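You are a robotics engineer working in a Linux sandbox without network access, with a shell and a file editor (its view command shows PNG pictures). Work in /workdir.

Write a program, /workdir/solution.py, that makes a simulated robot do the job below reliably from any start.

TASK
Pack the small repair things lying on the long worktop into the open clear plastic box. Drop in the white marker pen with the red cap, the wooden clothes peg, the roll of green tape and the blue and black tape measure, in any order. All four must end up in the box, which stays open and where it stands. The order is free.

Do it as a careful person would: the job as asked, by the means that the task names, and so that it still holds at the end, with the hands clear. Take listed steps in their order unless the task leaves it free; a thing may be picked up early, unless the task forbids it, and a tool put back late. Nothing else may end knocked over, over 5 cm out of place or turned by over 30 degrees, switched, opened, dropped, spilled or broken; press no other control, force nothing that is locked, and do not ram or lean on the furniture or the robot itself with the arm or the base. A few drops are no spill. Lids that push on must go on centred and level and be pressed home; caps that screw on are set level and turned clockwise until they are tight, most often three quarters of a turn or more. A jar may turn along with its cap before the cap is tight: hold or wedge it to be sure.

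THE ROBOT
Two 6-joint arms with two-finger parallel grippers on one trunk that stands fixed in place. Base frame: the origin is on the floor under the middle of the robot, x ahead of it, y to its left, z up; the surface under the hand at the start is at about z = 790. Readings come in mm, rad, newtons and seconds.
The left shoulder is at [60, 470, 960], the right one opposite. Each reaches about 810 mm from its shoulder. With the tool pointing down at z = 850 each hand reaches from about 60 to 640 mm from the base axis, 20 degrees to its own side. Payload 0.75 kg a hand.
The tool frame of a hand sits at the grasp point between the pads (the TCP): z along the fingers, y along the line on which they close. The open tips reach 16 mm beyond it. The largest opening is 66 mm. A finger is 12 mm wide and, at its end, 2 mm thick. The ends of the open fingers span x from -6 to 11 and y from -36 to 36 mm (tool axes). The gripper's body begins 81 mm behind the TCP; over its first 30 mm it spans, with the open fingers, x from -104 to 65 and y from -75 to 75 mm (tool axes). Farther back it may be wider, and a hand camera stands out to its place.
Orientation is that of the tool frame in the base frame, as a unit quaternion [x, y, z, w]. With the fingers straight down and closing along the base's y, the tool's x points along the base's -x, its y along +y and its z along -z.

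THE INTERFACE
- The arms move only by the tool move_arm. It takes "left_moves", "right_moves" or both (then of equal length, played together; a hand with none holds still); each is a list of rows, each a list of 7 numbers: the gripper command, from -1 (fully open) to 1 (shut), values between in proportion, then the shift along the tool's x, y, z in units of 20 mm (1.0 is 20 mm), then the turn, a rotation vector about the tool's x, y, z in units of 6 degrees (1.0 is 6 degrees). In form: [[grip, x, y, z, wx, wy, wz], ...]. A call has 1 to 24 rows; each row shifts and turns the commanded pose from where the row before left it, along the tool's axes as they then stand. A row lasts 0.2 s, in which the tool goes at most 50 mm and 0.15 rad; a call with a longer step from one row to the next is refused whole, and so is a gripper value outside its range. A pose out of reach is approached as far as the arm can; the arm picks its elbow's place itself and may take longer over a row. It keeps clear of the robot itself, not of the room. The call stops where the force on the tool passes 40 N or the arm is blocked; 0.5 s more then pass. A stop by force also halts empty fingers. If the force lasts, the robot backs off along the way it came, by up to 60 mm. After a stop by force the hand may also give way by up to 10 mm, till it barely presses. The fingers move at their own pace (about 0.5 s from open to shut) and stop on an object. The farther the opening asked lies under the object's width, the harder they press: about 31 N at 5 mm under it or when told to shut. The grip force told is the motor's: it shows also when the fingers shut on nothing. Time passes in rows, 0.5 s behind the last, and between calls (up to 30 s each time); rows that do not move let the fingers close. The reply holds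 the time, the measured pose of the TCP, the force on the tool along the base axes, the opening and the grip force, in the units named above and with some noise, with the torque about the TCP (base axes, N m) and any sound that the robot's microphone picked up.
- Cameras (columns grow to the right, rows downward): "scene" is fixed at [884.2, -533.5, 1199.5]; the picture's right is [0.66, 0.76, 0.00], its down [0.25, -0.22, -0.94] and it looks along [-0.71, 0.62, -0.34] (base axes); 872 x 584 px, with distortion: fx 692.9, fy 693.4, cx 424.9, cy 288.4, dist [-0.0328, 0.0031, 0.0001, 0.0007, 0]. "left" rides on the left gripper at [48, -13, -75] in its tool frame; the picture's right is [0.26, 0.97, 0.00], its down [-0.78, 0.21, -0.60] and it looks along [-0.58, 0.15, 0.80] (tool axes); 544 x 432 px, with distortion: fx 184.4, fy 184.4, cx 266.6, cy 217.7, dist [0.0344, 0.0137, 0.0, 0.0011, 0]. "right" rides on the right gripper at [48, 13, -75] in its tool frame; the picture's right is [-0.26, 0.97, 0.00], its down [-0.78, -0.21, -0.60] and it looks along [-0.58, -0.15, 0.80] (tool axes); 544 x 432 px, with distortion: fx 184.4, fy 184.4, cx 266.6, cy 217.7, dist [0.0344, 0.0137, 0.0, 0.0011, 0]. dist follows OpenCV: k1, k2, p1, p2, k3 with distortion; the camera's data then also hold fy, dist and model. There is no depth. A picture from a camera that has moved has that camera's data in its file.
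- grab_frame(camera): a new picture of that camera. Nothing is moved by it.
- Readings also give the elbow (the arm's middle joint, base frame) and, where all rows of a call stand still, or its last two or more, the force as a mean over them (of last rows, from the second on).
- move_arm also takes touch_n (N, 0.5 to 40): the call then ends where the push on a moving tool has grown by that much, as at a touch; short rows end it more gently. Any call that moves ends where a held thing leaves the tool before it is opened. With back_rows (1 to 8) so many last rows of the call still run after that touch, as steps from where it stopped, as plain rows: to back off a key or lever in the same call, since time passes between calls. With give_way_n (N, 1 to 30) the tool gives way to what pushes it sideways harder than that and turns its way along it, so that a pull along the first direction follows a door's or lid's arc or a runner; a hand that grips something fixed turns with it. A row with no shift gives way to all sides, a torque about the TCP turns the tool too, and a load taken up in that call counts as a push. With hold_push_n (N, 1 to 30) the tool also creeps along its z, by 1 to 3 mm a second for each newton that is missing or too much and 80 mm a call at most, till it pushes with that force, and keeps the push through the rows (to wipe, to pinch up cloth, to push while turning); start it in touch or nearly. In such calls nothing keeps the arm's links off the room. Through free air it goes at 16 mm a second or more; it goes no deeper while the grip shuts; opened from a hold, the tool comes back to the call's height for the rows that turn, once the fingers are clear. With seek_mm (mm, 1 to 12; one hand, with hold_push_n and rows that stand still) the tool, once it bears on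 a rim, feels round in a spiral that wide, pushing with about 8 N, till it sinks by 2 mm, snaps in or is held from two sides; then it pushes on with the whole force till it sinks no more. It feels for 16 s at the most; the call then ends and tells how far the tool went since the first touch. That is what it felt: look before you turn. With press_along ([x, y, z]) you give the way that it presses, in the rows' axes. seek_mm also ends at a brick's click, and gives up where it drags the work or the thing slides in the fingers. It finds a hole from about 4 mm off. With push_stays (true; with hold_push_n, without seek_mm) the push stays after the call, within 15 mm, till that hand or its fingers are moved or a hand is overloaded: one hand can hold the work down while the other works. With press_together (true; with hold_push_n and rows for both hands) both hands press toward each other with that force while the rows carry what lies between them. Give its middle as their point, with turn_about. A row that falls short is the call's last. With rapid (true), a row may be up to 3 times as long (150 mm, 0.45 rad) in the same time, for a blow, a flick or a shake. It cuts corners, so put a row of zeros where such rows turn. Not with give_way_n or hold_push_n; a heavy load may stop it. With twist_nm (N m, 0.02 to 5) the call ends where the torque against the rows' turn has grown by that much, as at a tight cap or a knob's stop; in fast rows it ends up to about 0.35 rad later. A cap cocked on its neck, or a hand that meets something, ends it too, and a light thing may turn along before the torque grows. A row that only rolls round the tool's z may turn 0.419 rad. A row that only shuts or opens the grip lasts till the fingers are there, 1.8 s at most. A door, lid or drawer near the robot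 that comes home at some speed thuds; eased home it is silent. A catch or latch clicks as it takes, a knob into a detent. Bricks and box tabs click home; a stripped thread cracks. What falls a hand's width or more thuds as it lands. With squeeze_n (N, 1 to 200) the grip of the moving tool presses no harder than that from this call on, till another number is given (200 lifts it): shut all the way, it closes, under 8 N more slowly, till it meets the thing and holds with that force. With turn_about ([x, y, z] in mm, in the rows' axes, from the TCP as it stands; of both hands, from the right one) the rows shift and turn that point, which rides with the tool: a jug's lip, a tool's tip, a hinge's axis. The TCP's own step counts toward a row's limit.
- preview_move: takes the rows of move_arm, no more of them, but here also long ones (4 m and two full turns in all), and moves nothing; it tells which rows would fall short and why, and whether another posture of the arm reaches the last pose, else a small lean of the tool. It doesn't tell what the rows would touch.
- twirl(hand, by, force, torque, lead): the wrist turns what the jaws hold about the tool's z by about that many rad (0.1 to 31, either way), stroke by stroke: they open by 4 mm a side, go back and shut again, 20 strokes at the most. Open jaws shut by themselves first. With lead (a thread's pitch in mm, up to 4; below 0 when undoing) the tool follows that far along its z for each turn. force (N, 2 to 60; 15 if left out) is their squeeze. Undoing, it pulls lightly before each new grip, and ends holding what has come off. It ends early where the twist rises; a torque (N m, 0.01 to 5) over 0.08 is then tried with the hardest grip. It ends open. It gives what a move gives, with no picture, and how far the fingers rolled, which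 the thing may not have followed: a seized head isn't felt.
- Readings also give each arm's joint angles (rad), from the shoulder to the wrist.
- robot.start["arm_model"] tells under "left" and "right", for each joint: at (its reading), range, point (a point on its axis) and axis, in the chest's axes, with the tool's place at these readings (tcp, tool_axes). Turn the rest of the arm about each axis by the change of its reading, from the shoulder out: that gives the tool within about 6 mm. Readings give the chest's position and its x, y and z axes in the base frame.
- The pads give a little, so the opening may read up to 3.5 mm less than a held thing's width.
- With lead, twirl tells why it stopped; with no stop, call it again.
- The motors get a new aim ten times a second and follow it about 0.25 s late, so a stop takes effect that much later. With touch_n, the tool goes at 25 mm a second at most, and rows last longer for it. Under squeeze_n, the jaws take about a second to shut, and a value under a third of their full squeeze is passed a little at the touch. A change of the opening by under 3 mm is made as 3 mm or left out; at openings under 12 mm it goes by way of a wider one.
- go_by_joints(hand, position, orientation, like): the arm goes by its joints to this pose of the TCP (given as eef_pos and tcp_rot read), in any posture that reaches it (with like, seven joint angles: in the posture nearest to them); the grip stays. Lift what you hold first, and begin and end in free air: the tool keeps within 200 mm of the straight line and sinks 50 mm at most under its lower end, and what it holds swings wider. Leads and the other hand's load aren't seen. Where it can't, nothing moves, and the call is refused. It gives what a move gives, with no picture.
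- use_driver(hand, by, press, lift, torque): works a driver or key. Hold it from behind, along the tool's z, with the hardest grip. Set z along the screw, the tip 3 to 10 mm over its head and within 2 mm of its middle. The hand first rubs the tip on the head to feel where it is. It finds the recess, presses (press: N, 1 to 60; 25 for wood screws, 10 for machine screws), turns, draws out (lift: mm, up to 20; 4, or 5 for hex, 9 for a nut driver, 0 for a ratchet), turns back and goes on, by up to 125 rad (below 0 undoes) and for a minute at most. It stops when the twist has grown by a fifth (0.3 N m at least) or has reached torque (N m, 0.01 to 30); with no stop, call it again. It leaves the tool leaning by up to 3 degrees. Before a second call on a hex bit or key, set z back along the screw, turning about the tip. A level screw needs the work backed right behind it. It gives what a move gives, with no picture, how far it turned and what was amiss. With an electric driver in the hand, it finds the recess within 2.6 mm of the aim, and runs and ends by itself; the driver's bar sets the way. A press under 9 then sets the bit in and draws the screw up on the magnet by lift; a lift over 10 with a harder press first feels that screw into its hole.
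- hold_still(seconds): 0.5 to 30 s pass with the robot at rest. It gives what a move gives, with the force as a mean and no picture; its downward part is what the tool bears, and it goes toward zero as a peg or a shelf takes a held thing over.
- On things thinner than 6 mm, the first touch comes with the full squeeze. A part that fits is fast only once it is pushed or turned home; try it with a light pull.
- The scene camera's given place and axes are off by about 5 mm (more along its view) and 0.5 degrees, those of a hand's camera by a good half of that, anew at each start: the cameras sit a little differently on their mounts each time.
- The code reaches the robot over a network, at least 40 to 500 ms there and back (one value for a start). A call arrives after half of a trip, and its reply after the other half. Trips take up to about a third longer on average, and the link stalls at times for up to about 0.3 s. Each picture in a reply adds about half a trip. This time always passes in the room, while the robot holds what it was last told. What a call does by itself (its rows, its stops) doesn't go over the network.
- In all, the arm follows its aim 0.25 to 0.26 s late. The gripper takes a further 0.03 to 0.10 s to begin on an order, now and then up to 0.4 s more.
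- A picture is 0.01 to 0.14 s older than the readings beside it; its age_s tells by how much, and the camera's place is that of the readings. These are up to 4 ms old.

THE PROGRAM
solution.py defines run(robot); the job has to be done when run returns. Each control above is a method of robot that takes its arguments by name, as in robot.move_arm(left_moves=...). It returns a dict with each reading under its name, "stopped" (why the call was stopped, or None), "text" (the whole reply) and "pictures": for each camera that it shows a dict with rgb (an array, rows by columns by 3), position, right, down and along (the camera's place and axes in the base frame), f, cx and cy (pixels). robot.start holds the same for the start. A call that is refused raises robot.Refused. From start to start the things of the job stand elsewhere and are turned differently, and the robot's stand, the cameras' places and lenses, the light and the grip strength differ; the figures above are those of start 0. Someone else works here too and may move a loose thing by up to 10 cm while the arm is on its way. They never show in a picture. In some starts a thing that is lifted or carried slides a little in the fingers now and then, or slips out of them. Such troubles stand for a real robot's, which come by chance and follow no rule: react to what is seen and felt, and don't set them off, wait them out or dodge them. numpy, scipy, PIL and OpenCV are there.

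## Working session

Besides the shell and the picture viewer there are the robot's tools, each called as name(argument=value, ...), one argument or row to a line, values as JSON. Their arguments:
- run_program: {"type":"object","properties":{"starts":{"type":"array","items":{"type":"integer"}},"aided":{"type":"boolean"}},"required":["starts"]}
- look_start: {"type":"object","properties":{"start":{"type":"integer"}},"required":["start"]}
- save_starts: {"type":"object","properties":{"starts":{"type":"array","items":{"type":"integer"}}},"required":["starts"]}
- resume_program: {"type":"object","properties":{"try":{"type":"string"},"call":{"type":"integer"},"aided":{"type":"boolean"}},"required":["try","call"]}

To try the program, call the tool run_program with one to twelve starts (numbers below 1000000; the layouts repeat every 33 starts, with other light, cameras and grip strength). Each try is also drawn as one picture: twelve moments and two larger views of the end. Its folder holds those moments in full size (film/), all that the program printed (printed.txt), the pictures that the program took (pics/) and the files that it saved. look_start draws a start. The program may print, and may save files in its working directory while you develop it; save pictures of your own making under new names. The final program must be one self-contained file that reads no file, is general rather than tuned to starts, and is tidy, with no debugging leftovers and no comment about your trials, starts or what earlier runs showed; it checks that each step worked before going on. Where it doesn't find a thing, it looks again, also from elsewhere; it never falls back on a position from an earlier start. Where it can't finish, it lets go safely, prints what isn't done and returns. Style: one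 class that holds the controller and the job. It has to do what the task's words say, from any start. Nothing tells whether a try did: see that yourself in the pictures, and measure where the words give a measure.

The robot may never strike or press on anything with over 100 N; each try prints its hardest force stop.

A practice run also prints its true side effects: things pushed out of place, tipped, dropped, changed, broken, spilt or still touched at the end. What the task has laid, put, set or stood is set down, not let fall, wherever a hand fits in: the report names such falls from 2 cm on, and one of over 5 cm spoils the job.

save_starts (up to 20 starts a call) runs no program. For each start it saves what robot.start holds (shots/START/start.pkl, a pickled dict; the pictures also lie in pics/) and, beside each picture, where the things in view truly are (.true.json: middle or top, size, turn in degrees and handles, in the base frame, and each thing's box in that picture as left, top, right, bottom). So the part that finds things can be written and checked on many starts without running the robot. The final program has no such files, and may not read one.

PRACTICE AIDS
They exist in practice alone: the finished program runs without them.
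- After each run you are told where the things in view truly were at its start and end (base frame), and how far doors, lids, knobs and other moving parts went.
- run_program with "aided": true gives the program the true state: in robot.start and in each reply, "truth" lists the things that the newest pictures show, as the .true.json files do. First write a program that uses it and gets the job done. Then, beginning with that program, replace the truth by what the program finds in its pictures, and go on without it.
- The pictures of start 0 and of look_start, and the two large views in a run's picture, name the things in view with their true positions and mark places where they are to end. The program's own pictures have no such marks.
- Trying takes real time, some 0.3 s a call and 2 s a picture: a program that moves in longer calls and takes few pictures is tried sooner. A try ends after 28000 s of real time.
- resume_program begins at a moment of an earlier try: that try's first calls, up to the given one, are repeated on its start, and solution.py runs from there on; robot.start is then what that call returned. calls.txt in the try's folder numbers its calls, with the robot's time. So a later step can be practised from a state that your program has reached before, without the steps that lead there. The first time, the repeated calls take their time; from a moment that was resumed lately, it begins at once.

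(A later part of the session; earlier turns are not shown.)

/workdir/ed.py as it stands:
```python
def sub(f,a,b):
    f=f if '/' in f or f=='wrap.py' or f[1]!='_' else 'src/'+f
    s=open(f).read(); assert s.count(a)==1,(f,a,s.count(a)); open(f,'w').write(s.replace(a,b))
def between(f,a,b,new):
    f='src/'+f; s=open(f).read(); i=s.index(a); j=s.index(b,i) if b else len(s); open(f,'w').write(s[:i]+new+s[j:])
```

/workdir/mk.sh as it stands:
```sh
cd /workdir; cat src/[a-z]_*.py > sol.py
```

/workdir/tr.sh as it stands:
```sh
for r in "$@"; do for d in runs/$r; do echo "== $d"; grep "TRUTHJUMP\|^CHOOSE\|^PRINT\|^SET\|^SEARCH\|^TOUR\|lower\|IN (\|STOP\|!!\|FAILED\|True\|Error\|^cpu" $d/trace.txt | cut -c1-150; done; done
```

run_program(
  starts=[2,4,8,10,16,19,28,31],
  aided=true,
)

```text
start 2: the program crashed; ended at 107 s after 69 calls; force stops 0; side effects: insulating tape is still touched; picture: runs/015_start2/film.png
truly, at the start (base frame, mm): marker pen middle [326.0, 208.0, 799.0], turned -164.0 degrees; food box middle [451.0, 74.0, 820.0], turned 94.0 degrees; clothes peg middle [525.0, 118.0, 795.0], turned -86.0 degrees; insulating tape middle [308.0, -217.0, 799.0], turned -7.0 degrees; tape measure middle [251.0, -29.0, 823.0], turned -146.0 degrees; tumbler middle [600.0, 70.0, 836.0], turned -90.0 degrees; teaspoon middle [525.0, -230.0, 797.0], turned -85.0 degrees; adjustable spanner middle [630.0, 270.0, 798.0], turned -78.0 degrees; bottle brush middle [545.0, 400.0, 822.0], turned -86.0 degrees; mug middle [620.0, -170.0, 837.0], turned -130.0 degrees; tumbler middle [650.0, -30.0, 836.0], turned -90.0 degrees
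truly, at the end (base frame, mm): marker pen middle [326.0, 208.0, 799.0], turned -164.0 degrees; food box middle [451.0, 74.0, 820.0], turned 94.0 degrees; clothes peg middle [525.0, 118.0, 795.0], turned -86.0 degrees; insulating tape middle [451.0, 36.0, 893.0], turned 37.0 degrees; tape measure middle [251.0, -29.0, 823.0], turned -146.0 degrees; tumbler middle [600.0, 70.0, 836.0], turned -90.0 degrees; tumbler middle [650.0, -30.0, 836.0], turned -90.0 degrees; mug middle [620.0, -170.0, 837.0], turned -130.0 degrees; adjustable spanner middle [630.0, 270.0, 798.0], turned -78.0 degrees; milk jug middle [720.0, -125.0, 840.0], turned -100.0 degrees; teaspoon middle [525.0, -230.0, 797.0], turned -85.0 degrees; bottle brush middle [545.0, 400.0, 822.0], turned -86.0 degrees; kitchen scale tare button middle [774.0, -35.0, 809.0], slid to -0.0 (shut 0.0, open 2.0); torch middle [750.0, 240.0, 812.0], turned -70.0 degrees; mug middle [660.0, -300.0, 837.0], turned -160.0 degrees; kitchen scale middle [860.0, 20.0, 799.0], turned -90.0 degrees
truly, parts that move: top drawer slides from 0 (shut) to 400 (open) mm: 0 at the start, 0 to 0 on the way, 0 at the end; kitchen scale tare button slides from 0 (shut) to 2 (open) mm: -0 at the start, -0 to -0 on the way, -0 at the end; kettle lid turns from 0 (shut) to 82 (open) degrees: -0 at the start, -0 to -0 on the way, -0 at the end; kettle switch turns from 0 (shut) to 14 (open) degrees: 0 at the start, 0 to 0 on the way, 0 at the end; filter cupboard door turns from 0 (shut) to 88 (open) degrees: 0 at the start, 0 to 0 on the way, 0 at the end
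Traceback (most recent call last):
  File "/workdir/wrap.py", line 74, in run
    try: d.run()
         ~~~~~^^
  File "/workdir/sol.py", line 1250, in run
    self.work()
    ~~~~~~~~~^^
  File "/workdir/sol.py", line 1242, in work
    self.pack(thing)
    ~~~~~~~~~^^^^^^^
  File "/workdir/sol.py", line 1223, in pack
    release = None if plan.relay else self.put_in()
                                      ~~~~~~~~~~~^^
  File "/workdir/wrap.py", line 67, in f
    P(m.upper(),'[%d %.0fs]'%(s.robot.n,s.robot.t)); return getattr(Packer,m)(s,*a,**k)
                                                            ~~~~~~~~~~~~~~~~~^^^^^^^^^^
  File "/workdir/sol.py", line 1187, in put_in
    if not has_moved(BOX, [view], box, *self.refind(BOX, view)) and self.lower(goal):
                                                                    ~~~~~~~~~~^^^^^^
  File "/workdir/wrap.py", line 53, in lower
    P('  lower',fmt(inverse(s.poses['box'])@goal@inverse(s.held.grip)),'tool',fmt(goal),'cost %.0f'%COST[0]); return super().lower(goal)
                                                                                                                     ~~~~~~~~~~~~~^^^^^^
  File "/workdir/sol.py", line 1141, in lower
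    for height in [top] * (top > 24) + [14]:
                  ~~~~~~^~~~~~~~~~~~
TypeError: can't multiply sequence by non-int of type 'numpy.bool'

start 4: the program crashed; ended at 109 s after 69 calls; force stops 0; side effects: insulating tape is still touched; picture: runs/015_start4/film.png
truly, at the start (base frame, mm): marker pen middle [318.0, 189.0, 799.0], turned -123.0 degrees; food box middle [495.0, -31.0, 820.0], turned -28.0 degrees; clothes peg middle [473.0, 163.0, 795.0], turned -19.0 degrees; insulating tape middle [389.0, -292.0, 799.0], turned 139.0 degrees; tape measure middle [326.0, 16.0, 823.0], turned -134.0 degrees; teaspoon middle [575.0, -280.0, 797.0], turned -85.0 degrees; tumbler middle [650.0, 20.0, 836.0], turned -90.0 degrees; mug middle [670.0, -220.0, 837.0], turned -130.0 degrees; tumbler middle [700.0, -80.0, 836.0], turned -90.0 degrees
truly, at the end (base frame, mm): marker pen middle [318.0, 189.0, 799.0], turned -123.0 degrees; food box middle [495.0, -31.0, 820.0], turned -28.0 degrees; clothes peg middle [473.0, 163.0, 795.0], turned -19.0 degrees; insulating tape middle [526.0, -51.0, 886.0], turned 159.0 degrees; tape measure middle [326.0, 16.0, 823.0], turned -134.0 degrees; tumbler middle [650.0, 20.0, 836.0], turned -90.0 degrees; tumbler middle [700.0, -80.0, 836.0], turned -90.0 degrees; mug middle [670.0, -220.0, 837.0], turned -130.0 degrees; teaspoon middle [575.0, -280.0, 797.0], turned -85.0 degrees; milk jug middle [770.0, -175.0, 840.0], turned -100.0 degrees; adjustable spanner middle [680.0, 220.0, 798.0], turned -78.0 degrees; torch middle [800.0, 190.0, 812.0], turned -70.0 degrees; mug middle [710.0, -350.0, 837.0], turned -160.0 degrees; bottle brush middle [595.0, 350.0, 822.0], turned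 -86.0 degrees; kitchen scale middle [910.0, -30.0, 799.0], turned -90.0 degrees
truly, parts that move: top drawer slides from 0 (shut) to 400 (open) mm: 0 at the start, 0 to 0 on the way, 0 at the end; kitchen scale tare button slides from 0 (shut) to 2 (open) mm: -0 at the start, -0 to -0 on the way, -0 at the end
Traceback (most recent call last):
  File "/workdir/wrap.py", line 74, in run
    try: d.run()
         ~~~~~^^
  File "/workdir/sol.py", line 1250, in run
    self.work()
    ~~~~~~~~~^^
  File "/workdir/sol.py", line 1242, in work
    self.pack(thing)
    ~~~~~~~~~^^^^^^^
  File "/workdir/sol.py", line 1223, in pack
    release = None if plan.relay else self.put_in()
                                      ~~~~~~~~~~~^^
  File "/workdir/wrap.py", line 67, in f
    P(m.upper(),'[%d %.0fs]'%(s.robot.n,s.robot.t)); return getattr(Packer,m)(s,*a,**k)
                                                            ~~~~~~~~~~~~~~~~~^^^^^^^^^^
  File "/workdir/sol.py", line 1187, in put_in
    if not has_moved(BOX, [view], box, *self.refind(BOX, view)) and self.lower(goal):
                                                                    ~~~~~~~~~~^^^^^^
  File "/workdir/wrap.py", line 53, in lower
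    P('  lower',fmt(inverse(s.poses['box'])@goal@inverse(s.held.grip)),'tool',fmt(goal),'cost %.0f'%COST[0]); return super().lower(goal)
                                                                                                                     ~~~~~~~~~~~~~^^^^^^
  File "/workdir/sol.py", line 1141, in lower
    for height in [top] * (top > 24) + [14]:
                  ~~~~~~^~~~~~~~~~~~
TypeError: can't multiply sequence by non-int of type 'numpy.bool'

start 8: the program crashed; ended at 105 s after 69 calls; force stops 0; side effects: insulating tape is still touched; picture: runs/015_start8/film.png
truly, at the start (base frame, mm): marker pen middle [437.0, 131.0, 799.0], turned -30.0 degrees; food box middle [478.0, -102.0, 820.0], turned 162.0 degrees; clothes peg middle [512.0, 230.0, 795.0], turned -67.0 degrees; insulating tape middle [413.0, -294.0, 799.0], turned -162.0 degrees; tape measure middle [324.0, 108.0, 823.0], turned -60.0 degrees; teaspoon middle [575.0, -280.0, 797.0], turned -85.0 degrees; mug middle [670.0, -220.0, 837.0], turned -130.0 degrees; tumbler middle [650.0, 20.0, 836.0], turned -90.0 degrees; tumbler middle [700.0, -80.0, 836.0], turned -90.0 degrees; bottle brush middle [595.0, 350.0, 822.0], turned -86.0 degrees
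truly, at the end (base frame, mm): marker pen middle [437.0, 131.0, 799.0], turned -30.0 degrees; food box middle [478.0, -102.0, 820.0], turned 162.0 degrees; clothes peg middle [512.0, 230.0, 795.0], turned -67.0 degrees; insulating tape middle [516.0, -117.0, 891.0], turned -70.0 degrees; tape measure middle [324.0, 108.0, 823.0], turned -60.0 degrees; tumbler middle [650.0, 20.0, 836.0], turned -90.0 degrees; mug middle [670.0, -220.0, 837.0], turned -130.0 degrees; tumbler middle [700.0, -80.0, 836.0], turned -90.0 degrees; teaspoon middle [575.0, -280.0, 797.0], turned -85.0 degrees; milk jug middle [770.0, -175.0, 840.0], turned -100.0 degrees; mug middle [710.0, -350.0, 837.0], turned -160.0 degrees; kitchen scale tare button middle [824.0, -85.0, 809.0], slid to -0.0 (shut 0.0, open 2.0); adjustable spanner middle [680.0, 220.0, 798.0], turned -78.0 degrees; bottle brush middle [595.0, 350.0, 822.0], turned -86.0 degrees; measuring jug middle [635.0, -495.0, 862.0], turned -90.0 degrees; torch middle [800.0, 190.0, 812.0], turned -70.0 degrees
truly, parts that move: top drawer slides from 0 (shut) to 400 (open) mm: 0 at the start, 0 to 0 on the way, 0 at the end; kitchen scale tare button slides from 0 (shut) to 2 (open) mm: -0 at the start, -0 to -0 on the way, -0 at the end
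Traceback (most recent call last):
  File "/workdir/wrap.py", line 74, in run
    try: d.run()
         ~~~~~^^
  File "/workdir/sol.py", line 1250, in run
    self.work()
    ~~~~~~~~~^^
  File "/workdir/sol.py", line 1242, in work
    self.pack(thing)
    ~~~~~~~~~^^^^^^^
  File "/workdir/sol.py", line 1223, in pack
    release = None if plan.relay else self.put_in()
                                      ~~~~~~~~~~~^^
  File "/workdir/wrap.py", line 67, in f
    P(m.upper(),'[%d %.0fs]'%(s.robot.n,s.robot.t)); return getattr(Packer,m)(s,*a,**k)
                                                            ~~~~~~~~~~~~~~~~~^^^^^^^^^^
  File "/workdir/sol.py", line 1187, in put_in
    if not has_moved(BOX, [view], box, *self.refind(BOX, view)) and self.lower(goal):
                                                                    ~~~~~~~~~~^^^^^^
  File "/workdir/wrap.py", line 53, in lower
    P('  lower',fmt(inverse(s.poses['box'])@goal@inverse(s.held.grip)),'tool',fmt(goal),'cost %.0f'%COST[0]); return super().lower(goal)
                                                                                                                     ~~~~~~~~~~~~~^^^^^^
  File "/workdir/sol.py", line 1141, in lower
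    for height in [top] * (top > 24) + [14]:
                  ~~~~~~^~~~~~~~~~~~
TypeError: can't multiply sequence by non-int of type 'numpy.bool'

start 10: the program crashed; ended at 113 s after 69 calls; force stops 0; side effects: insulating tape is still touched; picture: runs/015_start10/film.png
truly, at the start (base frame, mm): marker pen middle [329.0, 163.0, 799.0], turned -73.0 degrees; food box middle [436.0, -39.0, 820.0], turned 107.0 degrees; clothes peg middle [561.0, 64.0, 795.0], turned 27.0 degrees; insulating tape middle [416.0, -230.0, 799.0], turned -152.0 degrees; tape measure middle [394.0, 125.0, 823.0], turned -80.0 degrees; tumbler middle [650.0, 20.0, 836.0], turned -90.0 degrees; bottle brush middle [595.0, 350.0, 822.0], turned -86.0 degrees; adjustable spanner middle [680.0, 220.0, 798.0], turned -78.0 degrees
truly, at the end (base frame, mm): marker pen middle [329.0, 163.0, 799.0], turned -73.0 degrees; food box middle [436.0, -39.0, 820.0], turned 107.0 degrees; clothes peg middle [561.0, 64.0, 795.0], turned 27.0 degrees; insulating tape middle [446.0, -78.0, 888.0], turned -169.0 degrees; tape measure middle [394.0, 125.0, 823.0], turned -80.0 degrees; tumbler middle [650.0, 20.0, 836.0], turned -90.0 degrees; tumbler middle [700.0, -80.0, 836.0], turned -90.0 degrees; mug middle [670.0, -220.0, 837.0], turned -130.0 degrees; teaspoon middle [575.0, -280.0, 797.0], turned -85.0 degrees; milk jug middle [770.0, -175.0, 840.0], turned -100.0 degrees; adjustable spanner middle [680.0, 220.0, 798.0], turned -78.0 degrees; bottle brush middle [595.0, 350.0, 822.0], turned -86.0 degrees; kitchen scale tare button middle [824.0, -85.0, 809.0], slid to -0.0 (shut 0.0, open 2.0); mug middle [710.0, -350.0, 837.0], turned -160.0 degrees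; torch middle [800.0, 190.0, 812.0], turned -70.0 degrees
truly, parts that move: top drawer slides from 0 (shut) to 400 (open) mm: 0 at the start, 0 to 0 on the way, 0 at the end; kitchen scale tare button slides from 0 (shut) to 2 (open) mm: -0 at the start, -0 to -0 on the way, -0 at the end; filter cupboard door turns from 0 (shut) to 88 (open) degrees: 0 at the start, 0 to 0 on the way, 0 at the end
Traceback (most recent call last):
  File "/workdir/wrap.py", line 74, in run
    try: d.run()
         ~~~~~^^
  File "/workdir/sol.py", line 1250, in run
    self.work()
    ~~~~~~~~~^^
  File "/workdir/sol.py", line 1242, in work
    self.pack(thing)
    ~~~~~~~~~^^^^^^^
  File "/workdir/sol.py", line 1223, in pack
    release = None if plan.relay else self.put_in()
                                      ~~~~~~~~~~~^^
  File "/workdir/wrap.py", line 67, in f
    P(m.upper(),'[%d %.0fs]'%(s.robot.n,s.robot.t)); return getattr(Packer,m)(s,*a,**k)
                                                            ~~~~~~~~~~~~~~~~~^^^^^^^^^^
  File "/workdir/sol.py", line 1187, in put_in
    if not has_moved(BOX, [view], box, *self.refind(BOX, view)) and self.lower(goal):
                                                                    ~~~~~~~~~~^^^^^^
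  File "/workdir/wrap.py", line 53, in lower
    P('  lower',fmt(inverse(s.poses['box'])@goal@inverse(s.held.grip)),'tool',fmt(goal),'cost %.0f'%COST[0]); return super().lower(goal)
                                                                                                                     ~~~~~~~~~~~~~^^^^^^
  File "/workdir/sol.py", line 1141, in lower
    for height in [top] * (top > 24) + [14]:
                  ~~~~~~^~~~~~~~~~~~
TypeError: can't multiply sequence by non-int of type 'numpy.bool'

start 16: the program crashed; ended at 129 s after 72 calls; force stops 0; side effects: insulating tape is still touched; picture: runs/015_start16/film.png
truly, at the start (base frame, mm): marker pen middle [465.0, 181.0, 799.0], turned 37.0 degrees; food box middle [541.0, -46.0, 820.0], turned -165.0 degrees; clothes peg middle [622.0, 114.0, 795.0], turned -120.0 degrees; insulating tape middle [479.0, -282.0, 799.0], turned -26.0 degrees; tape measure middle [348.0, 15.0, 823.0], turned 58.0 degrees; teaspoon middle [625.0, -280.0, 797.0], turned -85.0 degrees; mug middle [720.0, -220.0, 837.0], turned -130.0 degrees
truly, at the end (base frame, mm): marker pen middle [465.0, 181.0, 799.0], turned 37.0 degrees; food box middle [541.0, -46.0, 820.0], turned -165.0 degrees; clothes peg middle [622.0, 114.0, 795.0], turned -120.0 degrees; insulating tape middle [503.0, -56.0, 894.0], turned -173.0 degrees; tape measure middle [348.0, 15.0, 823.0], turned 58.0 degrees; tumbler middle [700.0, 20.0, 836.0], turned -90.0 degrees; tumbler middle [750.0, -80.0, 836.0], turned -90.0 degrees; mug middle [720.0, -220.0, 837.0], turned -130.0 degrees; teaspoon middle [625.0, -280.0, 797.0], turned -85.0 degrees; milk jug middle [820.0, -175.0, 840.0], turned -100.0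 degrees; adjustable spanner middle [730.0, 220.0, 798.0], turned -78.0 degrees; mug middle [760.0, -350.0, 837.0], turned -160.0 degrees; torch middle [850.0, 190.0, 812.0], turned -70.0 degrees; bottle brush middle [645.0, 350.0, 822.0], turned -86.0 degrees; kitchen scale middle [960.0, -30.0, 799.0], turned -90.0 degrees
truly, parts that move: top drawer slides from 0 (shut) to 400 (open) mm: 0 at the start, 0 to 0 on the way, 0 at the end
Traceback (most recent call last):
  File "/workdir/wrap.py", line 74, in run
    try: d.run()
         ~~~~~^^
  File "/workdir/sol.py", line 1250, in run
    self.work()
    ~~~~~~~~~^^
  File "/workdir/sol.py", line 1242, in work
    self.pack(thing)
    ~~~~~~~~~^^^^^^^
  File "/workdir/sol.py", line 1223, in pack
    release = None if plan.relay else self.put_in()
                                      ~~~~~~~~~~~^^
  File "/workdir/wrap.py", line 67, in f
    P(m.upper(),'[%d %.0fs]'%(s.robot.n,s.robot.t)); return getattr(Packer,m)(s,*a,**k)
                                                            ~~~~~~~~~~~~~~~~~^^^^^^^^^^
  File "/workdir/sol.py", line 1187, in put_in
    if not has_moved(BOX, [view], box, *self.refind(BOX, view)) and self.lower(goal):
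                                                                    ~~~~~~~~~~^^^^^^
  File "/workdir/wrap.py", line 53, in lower
    P('  lower',fmt(inverse(s.poses['box'])@goal@inverse(s.held.grip)),'tool',fmt(goal),'cost %.0f'%COST[0]); return super().lower(goal)
                                                                                                                     ~~~~~~~~~~~~~^^^^^^
  File "/workdir/sol.py", line 1141, in lower
    for height in [top] * (top > 24) + [14]:
                  ~~~~~~^~~~~~~~~~~~
TypeError: can't multiply sequence by non-int of type 'numpy.bool'

start 19: the program crashed; ended at 126 s after 71 calls; force stops 0; side effects: insulating tape is still touched; picture: runs/015_start19/film.png
truly, at the start (base frame, mm): marker pen middle [441.0, 271.0, 799.0], turned -41.0 degrees; food box middle [540.0, -98.0, 820.0], turned -35.0 degrees; clothes peg middle [562.0, 120.0, 795.0], turned -145.0 degrees; insulating tape middle [450.0, -319.0, 799.0], turned 45.0 degrees; tape measure middle [399.0, 36.0, 823.0], turned -31.0 degrees; tumbler middle [700.0, 20.0, 836.0], turned -90.0 degrees
truly, at the end (base frame, mm): marker pen middle [441.0, 271.0, 799.0], turned -41.0 degrees; food box middle [540.0, -98.0, 820.0], turned -35.0 degrees; clothes peg middle [562.0, 120.0, 795.0], turned -145.0 degrees; insulating tape middle [570.0, -124.0, 884.0], turned 123.0 degrees; tape measure middle [399.0, 36.0, 823.0], turned -31.0 degrees; tumbler middle [700.0, 20.0, 836.0], turned -90.0 degrees; mug middle [720.0, -220.0, 837.0], turned -130.0 degrees; tumbler middle [750.0, -80.0, 836.0], turned -90.0 degrees; teaspoon middle [625.0, -280.0, 797.0], turned -85.0 degrees; milk jug middle [820.0, -175.0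, 840.0], turned -100.0 degrees; mug middle [760.0, -350.0, 837.0], turned -160.0 degrees; kitchen scale tare button middle [874.0, -85.0, 809.0], slid to -0.0 (shut 0.0, open 2.0); adjustable spanner middle [730.0, 220.0, 798.0], turned -78.0 degrees; measuring jug middle [685.0, -495.0, 862.0], turned -90.0 degrees; torch middle [850.0, 190.0, 812.0], turned -70.0 degrees; bottle brush middle [645.0, 350.0, 822.0], turned -86.0 degrees
truly, parts that move: top drawer slides from 0 (shut) to 400 (open) mm: 0 at the start, 0 to 0 on the way, 0 at the end; kitchen scale tare button slides from 0 (shut) to 2 (open) mm: -0 at the start, -0 to -0 on the way, -0 at the end; filter cupboard door turns from 0 (shut) to 88 (open) degrees: 0 at the start, 0 to 0 on the way, 0 at the end
Traceback (most recent call last):
  File "/workdir/wrap.py", line 74, in run
    try: d.run()
         ~~~~~^^
  File "/workdir/sol.py", line 1250, in run
    self.work()
    ~~~~~~~~~^^
  File "/workdir/sol.py", line 1242, in work
    self.pack(thing)
    ~~~~~~~~~^^^^^^^
  File "/workdir/sol.py", line 1223, in pack
    release = None if plan.relay else self.put_in()
                                      ~~~~~~~~~~~^^
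  File "/workdir/wrap.py", line 67, in f
    P(m.upper(),'[%d %.0fs]'%(s.robot.n,s.robot.t)); return getattr(Packer,m)(s,*a,**k)
                                                            ~~~~~~~~~~~~~~~~~^^^^^^^^^^
  File "/workdir/sol.py", line 1187, in put_in
    if not has_moved(BOX, [view], box, *self.refind(BOX, view)) and self.lower(goal):
                                                                    ~~~~~~~~~~^^^^^^
  File "/workdir/wrap.py", line 53, in lower
    P('  lower',fmt(inverse(s.poses['box'])@goal@inverse(s.held.grip)),'tool',fmt(goal),'cost %.0f'%COST[0]); return super().lower(goal)
                                                                                                                     ~~~~~~~~~~~~~^^^^^^
  File "/workdir/sol.py", line 1141, in lower
    for height in [top] * (top > 24) + [14]:
                  ~~~~~~^~~~~~~~~~~~
TypeError: can't multiply sequence by non-int of type 'numpy.bool'

start 28: the program crashed; ended at 107 s after 71 calls; force stops 0; side effects: insulating tape is still touched; picture: runs/015_start28/film.png
truly, at the start (base frame, mm): marker pen middle [476.0, 271.0, 799.0], turned -139.0 degrees; food box middle [433.0, -102.0, 820.0], turned 173.0 degrees; clothes peg middle [475.0, 159.0, 795.0], turned 68.0 degrees; insulating tape middle [523.0, -237.0, 799.0], turned -49.0 degrees; tape measure middle [347.0, 81.0, 823.0], turned -63.0 degrees; teaspoon middle [625.0, -280.0, 797.0], turned -85.0 degrees; tumbler middle [700.0, 20.0, 836.0], turned -90.0 degrees; mug middle [720.0, -220.0, 837.0], turned -130.0 degrees
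truly, at the end (base frame, mm): marker pen middle [476.0, 271.0, 799.0], turned -139.0 degrees; food box middle [433.0, -102.0, 820.0], turned 173.0 degrees; clothes peg middle [475.0, 159.0, 795.0], turned 68.0 degrees; insulating tape middle [471.0, -102.0, 894.0], turned 43.0 degrees; tape measure middle [347.0, 81.0, 823.0], turned -63.0 degrees; tumbler middle [700.0, 20.0, 836.0], turned -90.0 degrees; teaspoon middle [625.0, -280.0, 797.0], turned -85.0 degrees; mug middle [720.0, -220.0, 837.0], turned -130.0 degrees; tumbler middle [750.0, -80.0, 836.0], turned -90.0 degrees; milk jug middle [820.0, -175.0, 840.0], turned -100.0 degrees; mug middle [760.0, -350.0, 837.0], turned -160.0 degrees; bottle brush middle [645.0, 350.0, 822.0], turned -86.0 degrees; adjustable spanner middle [730.0, 220.0, 798.0], turned -78.0 degrees; kitchen scale tare button middle [874.0, -85.0, 809.0], slid to -0.0 (shut 0.0, open 2.0)
truly, parts that move: top drawer slides from 0 (shut) to 400 (open) mm: 0 at the start, 0 to 0 on the way, 0 at the end; kitchen scale tare button slides from 0 (shut) to 2 (open) mm: -0 at the start, -0 to -0 on the way, -0 at the end; filter cupboard door turns from 0 (shut) to 88 (open) degrees: 0 at the start, 0 to 0 on the way, 0 at the end
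Traceback (most recent call last):
  File "/workdir/wrap.py", line 74, in run
    try: d.run()
         ~~~~~^^
  File "/workdir/sol.py", line 1250, in run
    self.work()
    ~~~~~~~~~^^
  File "/workdir/sol.py", line 1242, in work
    self.pack(thing)
    ~~~~~~~~~^^^^^^^
  File "/workdir/sol.py", line 1223, in pack
    release = None if plan.relay else self.put_in()
                                      ~~~~~~~~~~~^^
  File "/workdir/wrap.py", line 67, in f
    P(m.upper(),'[%d %.0fs]'%(s.robot.n,s.robot.t)); return getattr(Packer,m)(s,*a,**k)
                                                            ~~~~~~~~~~~~~~~~~^^^^^^^^^^
  File "/workdir/sol.py", line 1187, in put_in
    if not has_moved(BOX, [view], box, *self.refind(BOX, view)) and self.lower(goal):
                                                                    ~~~~~~~~~~^^^^^^
  File "/workdir/wrap.py", line 53, in lower
    P('  lower',fmt(inverse(s.poses['box'])@goal@inverse(s.held.grip)),'tool',fmt(goal),'cost %.0f'%COST[0]); return super().lower(goal)
                                                                                                                     ~~~~~~~~~~~~~^^^^^^
  File "/workdir/sol.py", line 1141, in lower
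    for height in [top] * (top > 24) + [14]:
                  ~~~~~~^~~~~~~~~~~~
TypeError: can't multiply sequence by non-int of type 'numpy.bool'

start 31: the program crashed; ended at 124 s after 73 calls; force stops 0; side effects: insulating tape is still touched; insulating tape does not stay where it was left; picture: runs/015_start31/film.png
truly, at the start (base frame, mm): marker pen middle [373.0, 139.0, 799.0], turned -50.0 degrees; food box middle [554.0, -45.0, 820.0], turned 160.0 degrees; clothes peg middle [494.0, 254.0, 795.0], turned -71.0 degrees; insulating tape middle [498.0, -296.0, 799.0], turned 121.0 degrees; tape measure middle [349.0, -125.0, 823.0], turned 76.0 degrees
truly, at the end (base frame, mm): marker pen middle [373.0, 139.0, 799.0], turned -50.0 degrees; food box middle [554.0, -45.0, 820.0], turned 160.0 degrees; clothes peg middle [494.0, 254.0, 795.0], turned -71.0 degrees; insulating tape middle [518.0, -33.0, 892.0], turned -153.0 degrees; tape measure middle [349.0, -125.0, 823.0], turned 76.0 degrees; tumbler middle [700.0, -30.0, 836.0], turned -90.0 degrees; tumbler middle [750.0, -130.0, 836.0], turned -90.0 degrees; mug middle [720.0, -270.0, 837.0], turned -130.0 degrees; adjustable spanner middle [730.0, 170.0, 798.0], turned -78.0 degrees; teaspoon middle [625.0, -330.0, 797.0], turned -85.0 degrees; milk jug middle [820.0, -225.0, 840.0], turned -100.0 degrees; kitchen scale tare button middle [874.0, -135.0, 809.0], slid to -0.0 (shut 0.0, open 2.0); torch middle [850.0, 140.0, 812.0], turned -70.0 degrees; bottle brush middle [645.0, 300.0, 822.0], turned -86.0 degrees; mug middle [760.0, -400.0, 837.0], turned -160.0 degrees; kitchen scale middle [960.0, -80.0, 799.0], turned -90.0 degrees
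truly, parts that move: top drawer slides from 0 (shut) to 400 (open) mm: 0 at the start, 0 to 0 on the way, 0 at the end; kitchen scale tare button slides from 0 (shut) to 2 (open) mm: -0 at the start, -0 to -0 on the way, -0 at the end
Traceback (most recent call last):
  File "/workdir/wrap.py", line 74, in run
    try: d.run()
         ~~~~~^^
  File "/workdir/sol.py", line 1250, in run
    self.work()
    ~~~~~~~~~^^
  File "/workdir/sol.py", line 1242, in work
    self.pack(thing)
    ~~~~~~~~~^^^^^^^
  File "/workdir/sol.py", line 1223, in pack
    release = None if plan.relay else self.put_in()
                                      ~~~~~~~~~~~^^
  File "/workdir/wrap.py", line 67, in f
    P(m.upper(),'[%d %.0fs]'%(s.robot.n,s.robot.t)); return getattr(Packer,m)(s,*a,**k)
                                                            ~~~~~~~~~~~~~~~~~^^^^^^^^^^
  File "/workdir/sol.py", line 1187, in put_in
    if not has_moved(BOX, [view], box, *self.refind(BOX, view)) and self.lower(goal):
                                                                    ~~~~~~~~~~^^^^^^
  File "/workdir/wrap.py", line 53, in lower
    P('  lower',fmt(inverse(s.poses['box'])@goal@inverse(s.held.grip)),'tool',fmt(goal),'cost %.0f'%COST[0]); return super().lower(goal)
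                                                                                                                     ~~~~~~~~~~~~~^^^^^^
  File "/workdir/sol.py", line 1141, in lower
    for height in [top] * (top > 24) + [14]:
                  ~~~~~~^~~~~~~~~~~~
TypeError: can't multiply sequence by non-int of type 'numpy.bool'
```

```bash
cd /workdir; python - <<'EOF'
from ed import *
sub('e_ctrl.py','for height in [top] * (top > 24) + [14]:','for height in (top, 14) if top > 24 else (14,):')
EOF
sh mk.sh; rm -rf runs/015_*/log.pkl
```

```text
(no output)
```

run_program(
  starts=[16],
  aided=true,
)

```text
start 16: the program ran to its end; ended at 603 s after 337 calls; force stops 7, the hardest at 40 N; side effects: none; picture: runs/016_start16/film.png
truly, at the start (base frame, mm): marker pen middle [465.0, 181.0, 799.0], turned 37.0 degrees; food box middle [541.0, -46.0, 820.0], turned -165.0 degrees; clothes peg middle [622.0, 114.0, 795.0], turned -120.0 degrees; insulating tape middle [479.0, -282.0, 799.0], turned -26.0 degrees; tape measure middle [348.0, 15.0, 823.0], turned 58.0 degrees; teaspoon middle [625.0, -280.0, 797.0], turned -85.0 degrees; mug middle [720.0, -220.0, 837.0], turned -130.0 degrees
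truly, at the end (base frame, mm): marker pen middle [528.0, -22.0, 846.0], turned 28.0 degrees; food box middle [539.0, -42.0, 820.0], turned -162.0 degrees; clothes peg middle [504.0, -56.0, 818.0], turned 143.0 degrees; insulating tape middle [502.0, -55.0, 803.0], turned 118.0 degrees; tape measure middle [568.0, -36.0, 827.0], turned 13.0 degrees; teaspoon middle [625.0, -280.0, 797.0], turned -85.0 degrees; bottle brush middle [645.0, 350.0, 822.0], turned -86.0 degrees
truly, parts that move: top drawer slides from 0 (shut) to 400 (open) mm: 0 at the start, 0 to 0 on the way, 0 at the end; kitchen scale tare button slides from 0 (shut) to 2 (open) mm: -0 at the start, -0 to -0 on the way, -0 at the end; dial turns from 0 (shut) to 355 (open) degrees: 0 at the start, 0 to 0 on the way, 0 at the end
All four things are in the box.
```

```bash
cd /workdir; sh tr.sh "016_*"
```

```text
== runs/016_start16
CHOOSE roll of tape (-8.2 -22.7 14.1 y-9 p-9 r-179) cost 16 gap 38 right 
  lower (-39.8 1.8 25.3 y87 p-3 r-9) tool (524.4 -58.4 832.1 y94 p-13 r172) cost 11
  note roll of tape (506.1 -53.5 805.0 y108 p-5 r0) score 0.71 IN (-36.2 0.8 15.0 y93 p-5 r0) truth [504.0, -54.0, 803.0] y116.0 t0
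CHOOSE tape measure (5.8 -0.1 20.9 y-0 p30 r-180) cost 11 gap 57 right 
  lower (32.4 7.9 46.0 y-173 p1 r0) tool (564.2 -31.9 856.0 y-159 p31 r-180) cost 6
   STOP [125] stopped in row 2 (right hand): the force on the tool passed its limit at 40 N (the readings are from after the stop); the commanded pose
   TRUTHJUMP [132] food box [541.0, -46.0, 820.0] -> [543.0, -44.0, 820.0]
  lower (31.9 7.8 46.0 y-174 p2 r-0) tool (565.7 -27.8 855.9 y-156 p32 r180) cost 6
   STOP [155] stopped in row 1 (right hand): the force on the tool passed its limit at 40 N (the readings are from after the stop); the commanded pose
   STOP [157] stopped in row 1 (right hand): the force on the tool passed its limit at 40 N (the readings are from after the stop); the commanded pose
  lower (31.9 7.8 46.0 y-174 p2 r-0) tool (565.3 -28.0 855.8 y-157 p32 r180) cost 6
   STOP [181] stopped in row 1 (right hand): the force on the tool passed its limit at 40 N (the readings are from after the stop); the commanded pose
   TRUTHJUMP [186] food box [543.0, -43.0, 820.0] -> [546.0, -40.0, 820.0]
   TRUTHJUMP [188] food box [545.0, -40.0, 820.0] -> [540.0, -43.0, 820.0]
   STOP [192] stopped in row 2 (right hand): the force on the tool passed its limit at 40 N (the readings are from after the stop); the commanded pose
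  lower (32.7 -8.0 46.3 y175 p2 r0) tool (565.6 -39.9 856.2 y-165 p32 r-180) cost 5
   STOP [211] stopped in row 2 (right hand): the force on the tool passed its limit at 40 N (the readings are from after the stop); the commanded pose
   STOP [213] stopped in row 1 (right hand): the force on the tool passed its limit at 40 N (the readings are from after the stop); the commanded pose
  note roll of tape (506.3 -54.6 804.8 y114 p-2 r2) score 0.71 IN (-36.8 -0.5 14.8 y94 p-2 r2) truth [503.0, -55.0, 803.0] y119.0 t0
  note tape measure (571.1 -34.8 829.4 y-166 p8 r1) score 0.63 IN (30.8 -3.0 39.4 y175 p8 r1) truth [569.0, -36.0, 827.0] y14.0 t1
CHOOSE clothes peg (5.9 5.3 18.3 y147 p32 r-170) cost 46 gap 41 left 
  has_moved clothes peg True apart 5.9 score 0.75 old 0.60
  lower (-38.1 0.8 43.0 y-54 p2 r-4) tool (509.8 -55.9 850.5 y148 p35 r-175) cost 9
  note roll of tape (505.7 -54.1 805.8 y115 p-9 r4) score 0.55 IN (-37.1 -0.3 15.8 y96 p-9 r4) truth [503.0, -55.0, 803.0] y118.0 t0
  note tape measure (570.3 -34.5 829.0 y-166 p8 r0) score 0.63 IN (30.4 -2.8 39.0 y175 p8 r0) truth [568.0, -36.0, 827.0] y14.0 t1
  note clothes peg (507.0 -56.2 819.6 y-35 p7 r0) score 0.50 IN (-36.5 -2.7 29.6 y-54 p7 r0) truth [504.0, -57.0, 818.0] y144.0 t0
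CHOOSE marker pen (-23.6 0.2 9.7 y-0 p-15 r180) cost 16 gap 39 left 
  lower (-1.1 24.4 72.4 y2 p1 r-25) tool (507.2 -24.4 870.9 y27 p-12 r155) cost 14
  note tape measure (570.3 -34.3 829.8 y-162 p9 r3) score 0.52 IN (31.1 -3.1 39.8 y179 p9 r3) truth [568.0, -36.0, 827.0] y13.0 t1
  note marker pen (530.0 -20.2 845.6 y28 p-13 r0) score 0.75 IN (-2.7 23.1 55.6 y9 p-13 r0) truth [528.0, -22.0, 846.0] y28.0 t46
PRINT All four things are in the box.
cpu 74.230088301 calls 337
```

```bash
cd /workdir; awk '/^CHOOSE tape/,/^CHOOSE clothes/' runs/016_start16/trace.txt | grep -v "note\|hold\|look" | cut -c1-150 | head -60; grep -m1 -o "the commanded pose.*" runs/016_start16/trace.txt
```

```text
CHOOSE tape measure (5.8 -0.1 20.9 y-0 p30 r-180) cost 11 gap 57 right 
PICK [104 183s]
  [109 203s] move r [349.  12. 896.] err [ -3.7  -1.6 -14.6] F [ -6. -11.   2.] w 57.0 lag [ 0  9 -8] way [ 1  1 -1] play [ 2 20  4]
  [112 207s] move r [347.  11. 870.] err [1.8 1.4 2.5] F [3. 4. 5.] w 57.0 lag [ 3  8 11] way [1 1 1] play [ 2 20  7]
  [114 209s] move r [347.  11. 870.] err [-0.2 -0.1 -1.2] F [4. 4. 4.] w 57.0 lag [ 2  6 11] way [1 1 1] play [ 2 20  7]
  [117 213s] move r [347.  10. 844.] err [-0.1 -0.2 -0.2] F [2. 4. 6.] w 57.0 lag [ 2  8 10] way [1 1 1] play [ 2 20  7]
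PUT_IN [121 217s]
  has_moved box False apart 2.3 score 0.39 old 0.21
  lower (32.4 7.9 46.0 y-173 p1 r0) tool (564.2 -31.9 856.0 y-159 p31 r-180) cost 6
   STOP [125] stopped in row 2 (right hand): the force on the tool passed its limit at 40 N (the readings are from after the stop); the commanded pose
  [131 234s] move r [564. -32. 870.] err [-1.8 -1.9  8.7] F [6. 6. 4.] w 31.4 lag [ 0 11  7] way [-1  1  1] play [ 2 22  3]
   TRUTHJUMP [132] food box [541.0, -46.0, 820.0] -> [543.0, -44.0, 820.0]
  [133 237s] move r [564. -32. 870.] err [ 1.   1.6 13.3] F [-24. -23.  -4.] w 31.4 lag [0 3 4] way [-1  1 -1] play [ 2 22  3]
FIND_BOX [133 237s]
  has_moved box False apart 6.4 score 0.43 old 0.34
  lower (31.9 7.8 46.0 y-174 p2 r-0) tool (565.7 -27.8 855.9 y-156 p32 r180) cost 6
   STOP [155] stopped in row 1 (right hand): the force on the tool passed its limit at 40 N (the readings are from after the stop); the commanded pose
   STOP [157] stopped in row 1 (right hand): the force on the tool passed its limit at 40 N (the readings are from after the stop); the commanded pose
FIND_BOX [159 287s]
  has_moved box False apart 2.5 score 0.41 old 0.16
  lower (31.9 7.8 46.0 y-174 p2 r-0) tool (565.3 -28.0 855.8 y-157 p32 r180) cost 6
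   STOP [181] stopped in row 1 (right hand): the force on the tool passed its limit at 40 N (the readings are from after the stop); the commanded pose
   TRUTHJUMP [186] food box [543.0, -43.0, 820.0] -> [546.0, -40.0, 820.0]
  [187 338s] move r [565. -28. 870.] err [  0.1  -1.5 -16.1] F [7. 7. 2.] w 31.4 lag [-3 -2  8] way [-1  1  1] play [ 2 10  7]
FIND_BOX [187 338s]
   TRUTHJUMP [188] food box [545.0, -40.0, 820.0] -> [540.0, -43.0, 820.0]
   STOP [192] stopped in row 2 (right hand): the force on the tool passed its limit at 40 N (the readings are from after the stop); the commanded pose
  has_moved box False apart 2.2 score 0.34 old 0.14
  lower (32.7 -8.0 46.3 y175 p2 r0) tool (565.6 -39.9 856.2 y-165 p32 r-180) cost 5
   STOP [211] stopped in row 2 (right hand): the force on the tool passed its limit at 40 N (the readings are from after the stop); the commanded pose
   STOP [213] stopped in row 1 (right hand): the force on the tool passed its limit at 40 N (the readings are from after the stop); the commanded pose
  [217 393s] move r [566. -40. 870.] err [-4.3 -0.6  1.2] F [4. 5. 3.] w 31.4 lag [-4  7  5] way [-1  1  1] play [ 2 20  8]
  [219 395s] move r [566. -40. 870.] err [-1.6  3.3  0. ] F [-10.  -9.  -0.] w 31.4 lag [-3  7 -9] way [-1  1 -1] play [ 2 20  7]
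  [222 399s] move r [566. -40. 856.] err [-2.2  1.3 -1.5] F [-3. -2.  1.] w 31.4 lag [-1  3 10] way [-1  1  1] play [ 2 20  9]
LET_GO [222 399s]
  [225 403s] move r [553. -41. 884.] err [-0.3  0.5  4.3] F [20. 20. -3.] w 39.6 lag [  3 -27   4] way [ 1 -1  1] play [ 1 17  9]
INSPECT_BOX [225 403s]
FIND_BOX [225 403s]
CHOOSE clothes peg (5.9 5.3 18.3 y147 p32 r-170) cost 46 gap 41 left 
the commanded pose is now the measured one
```

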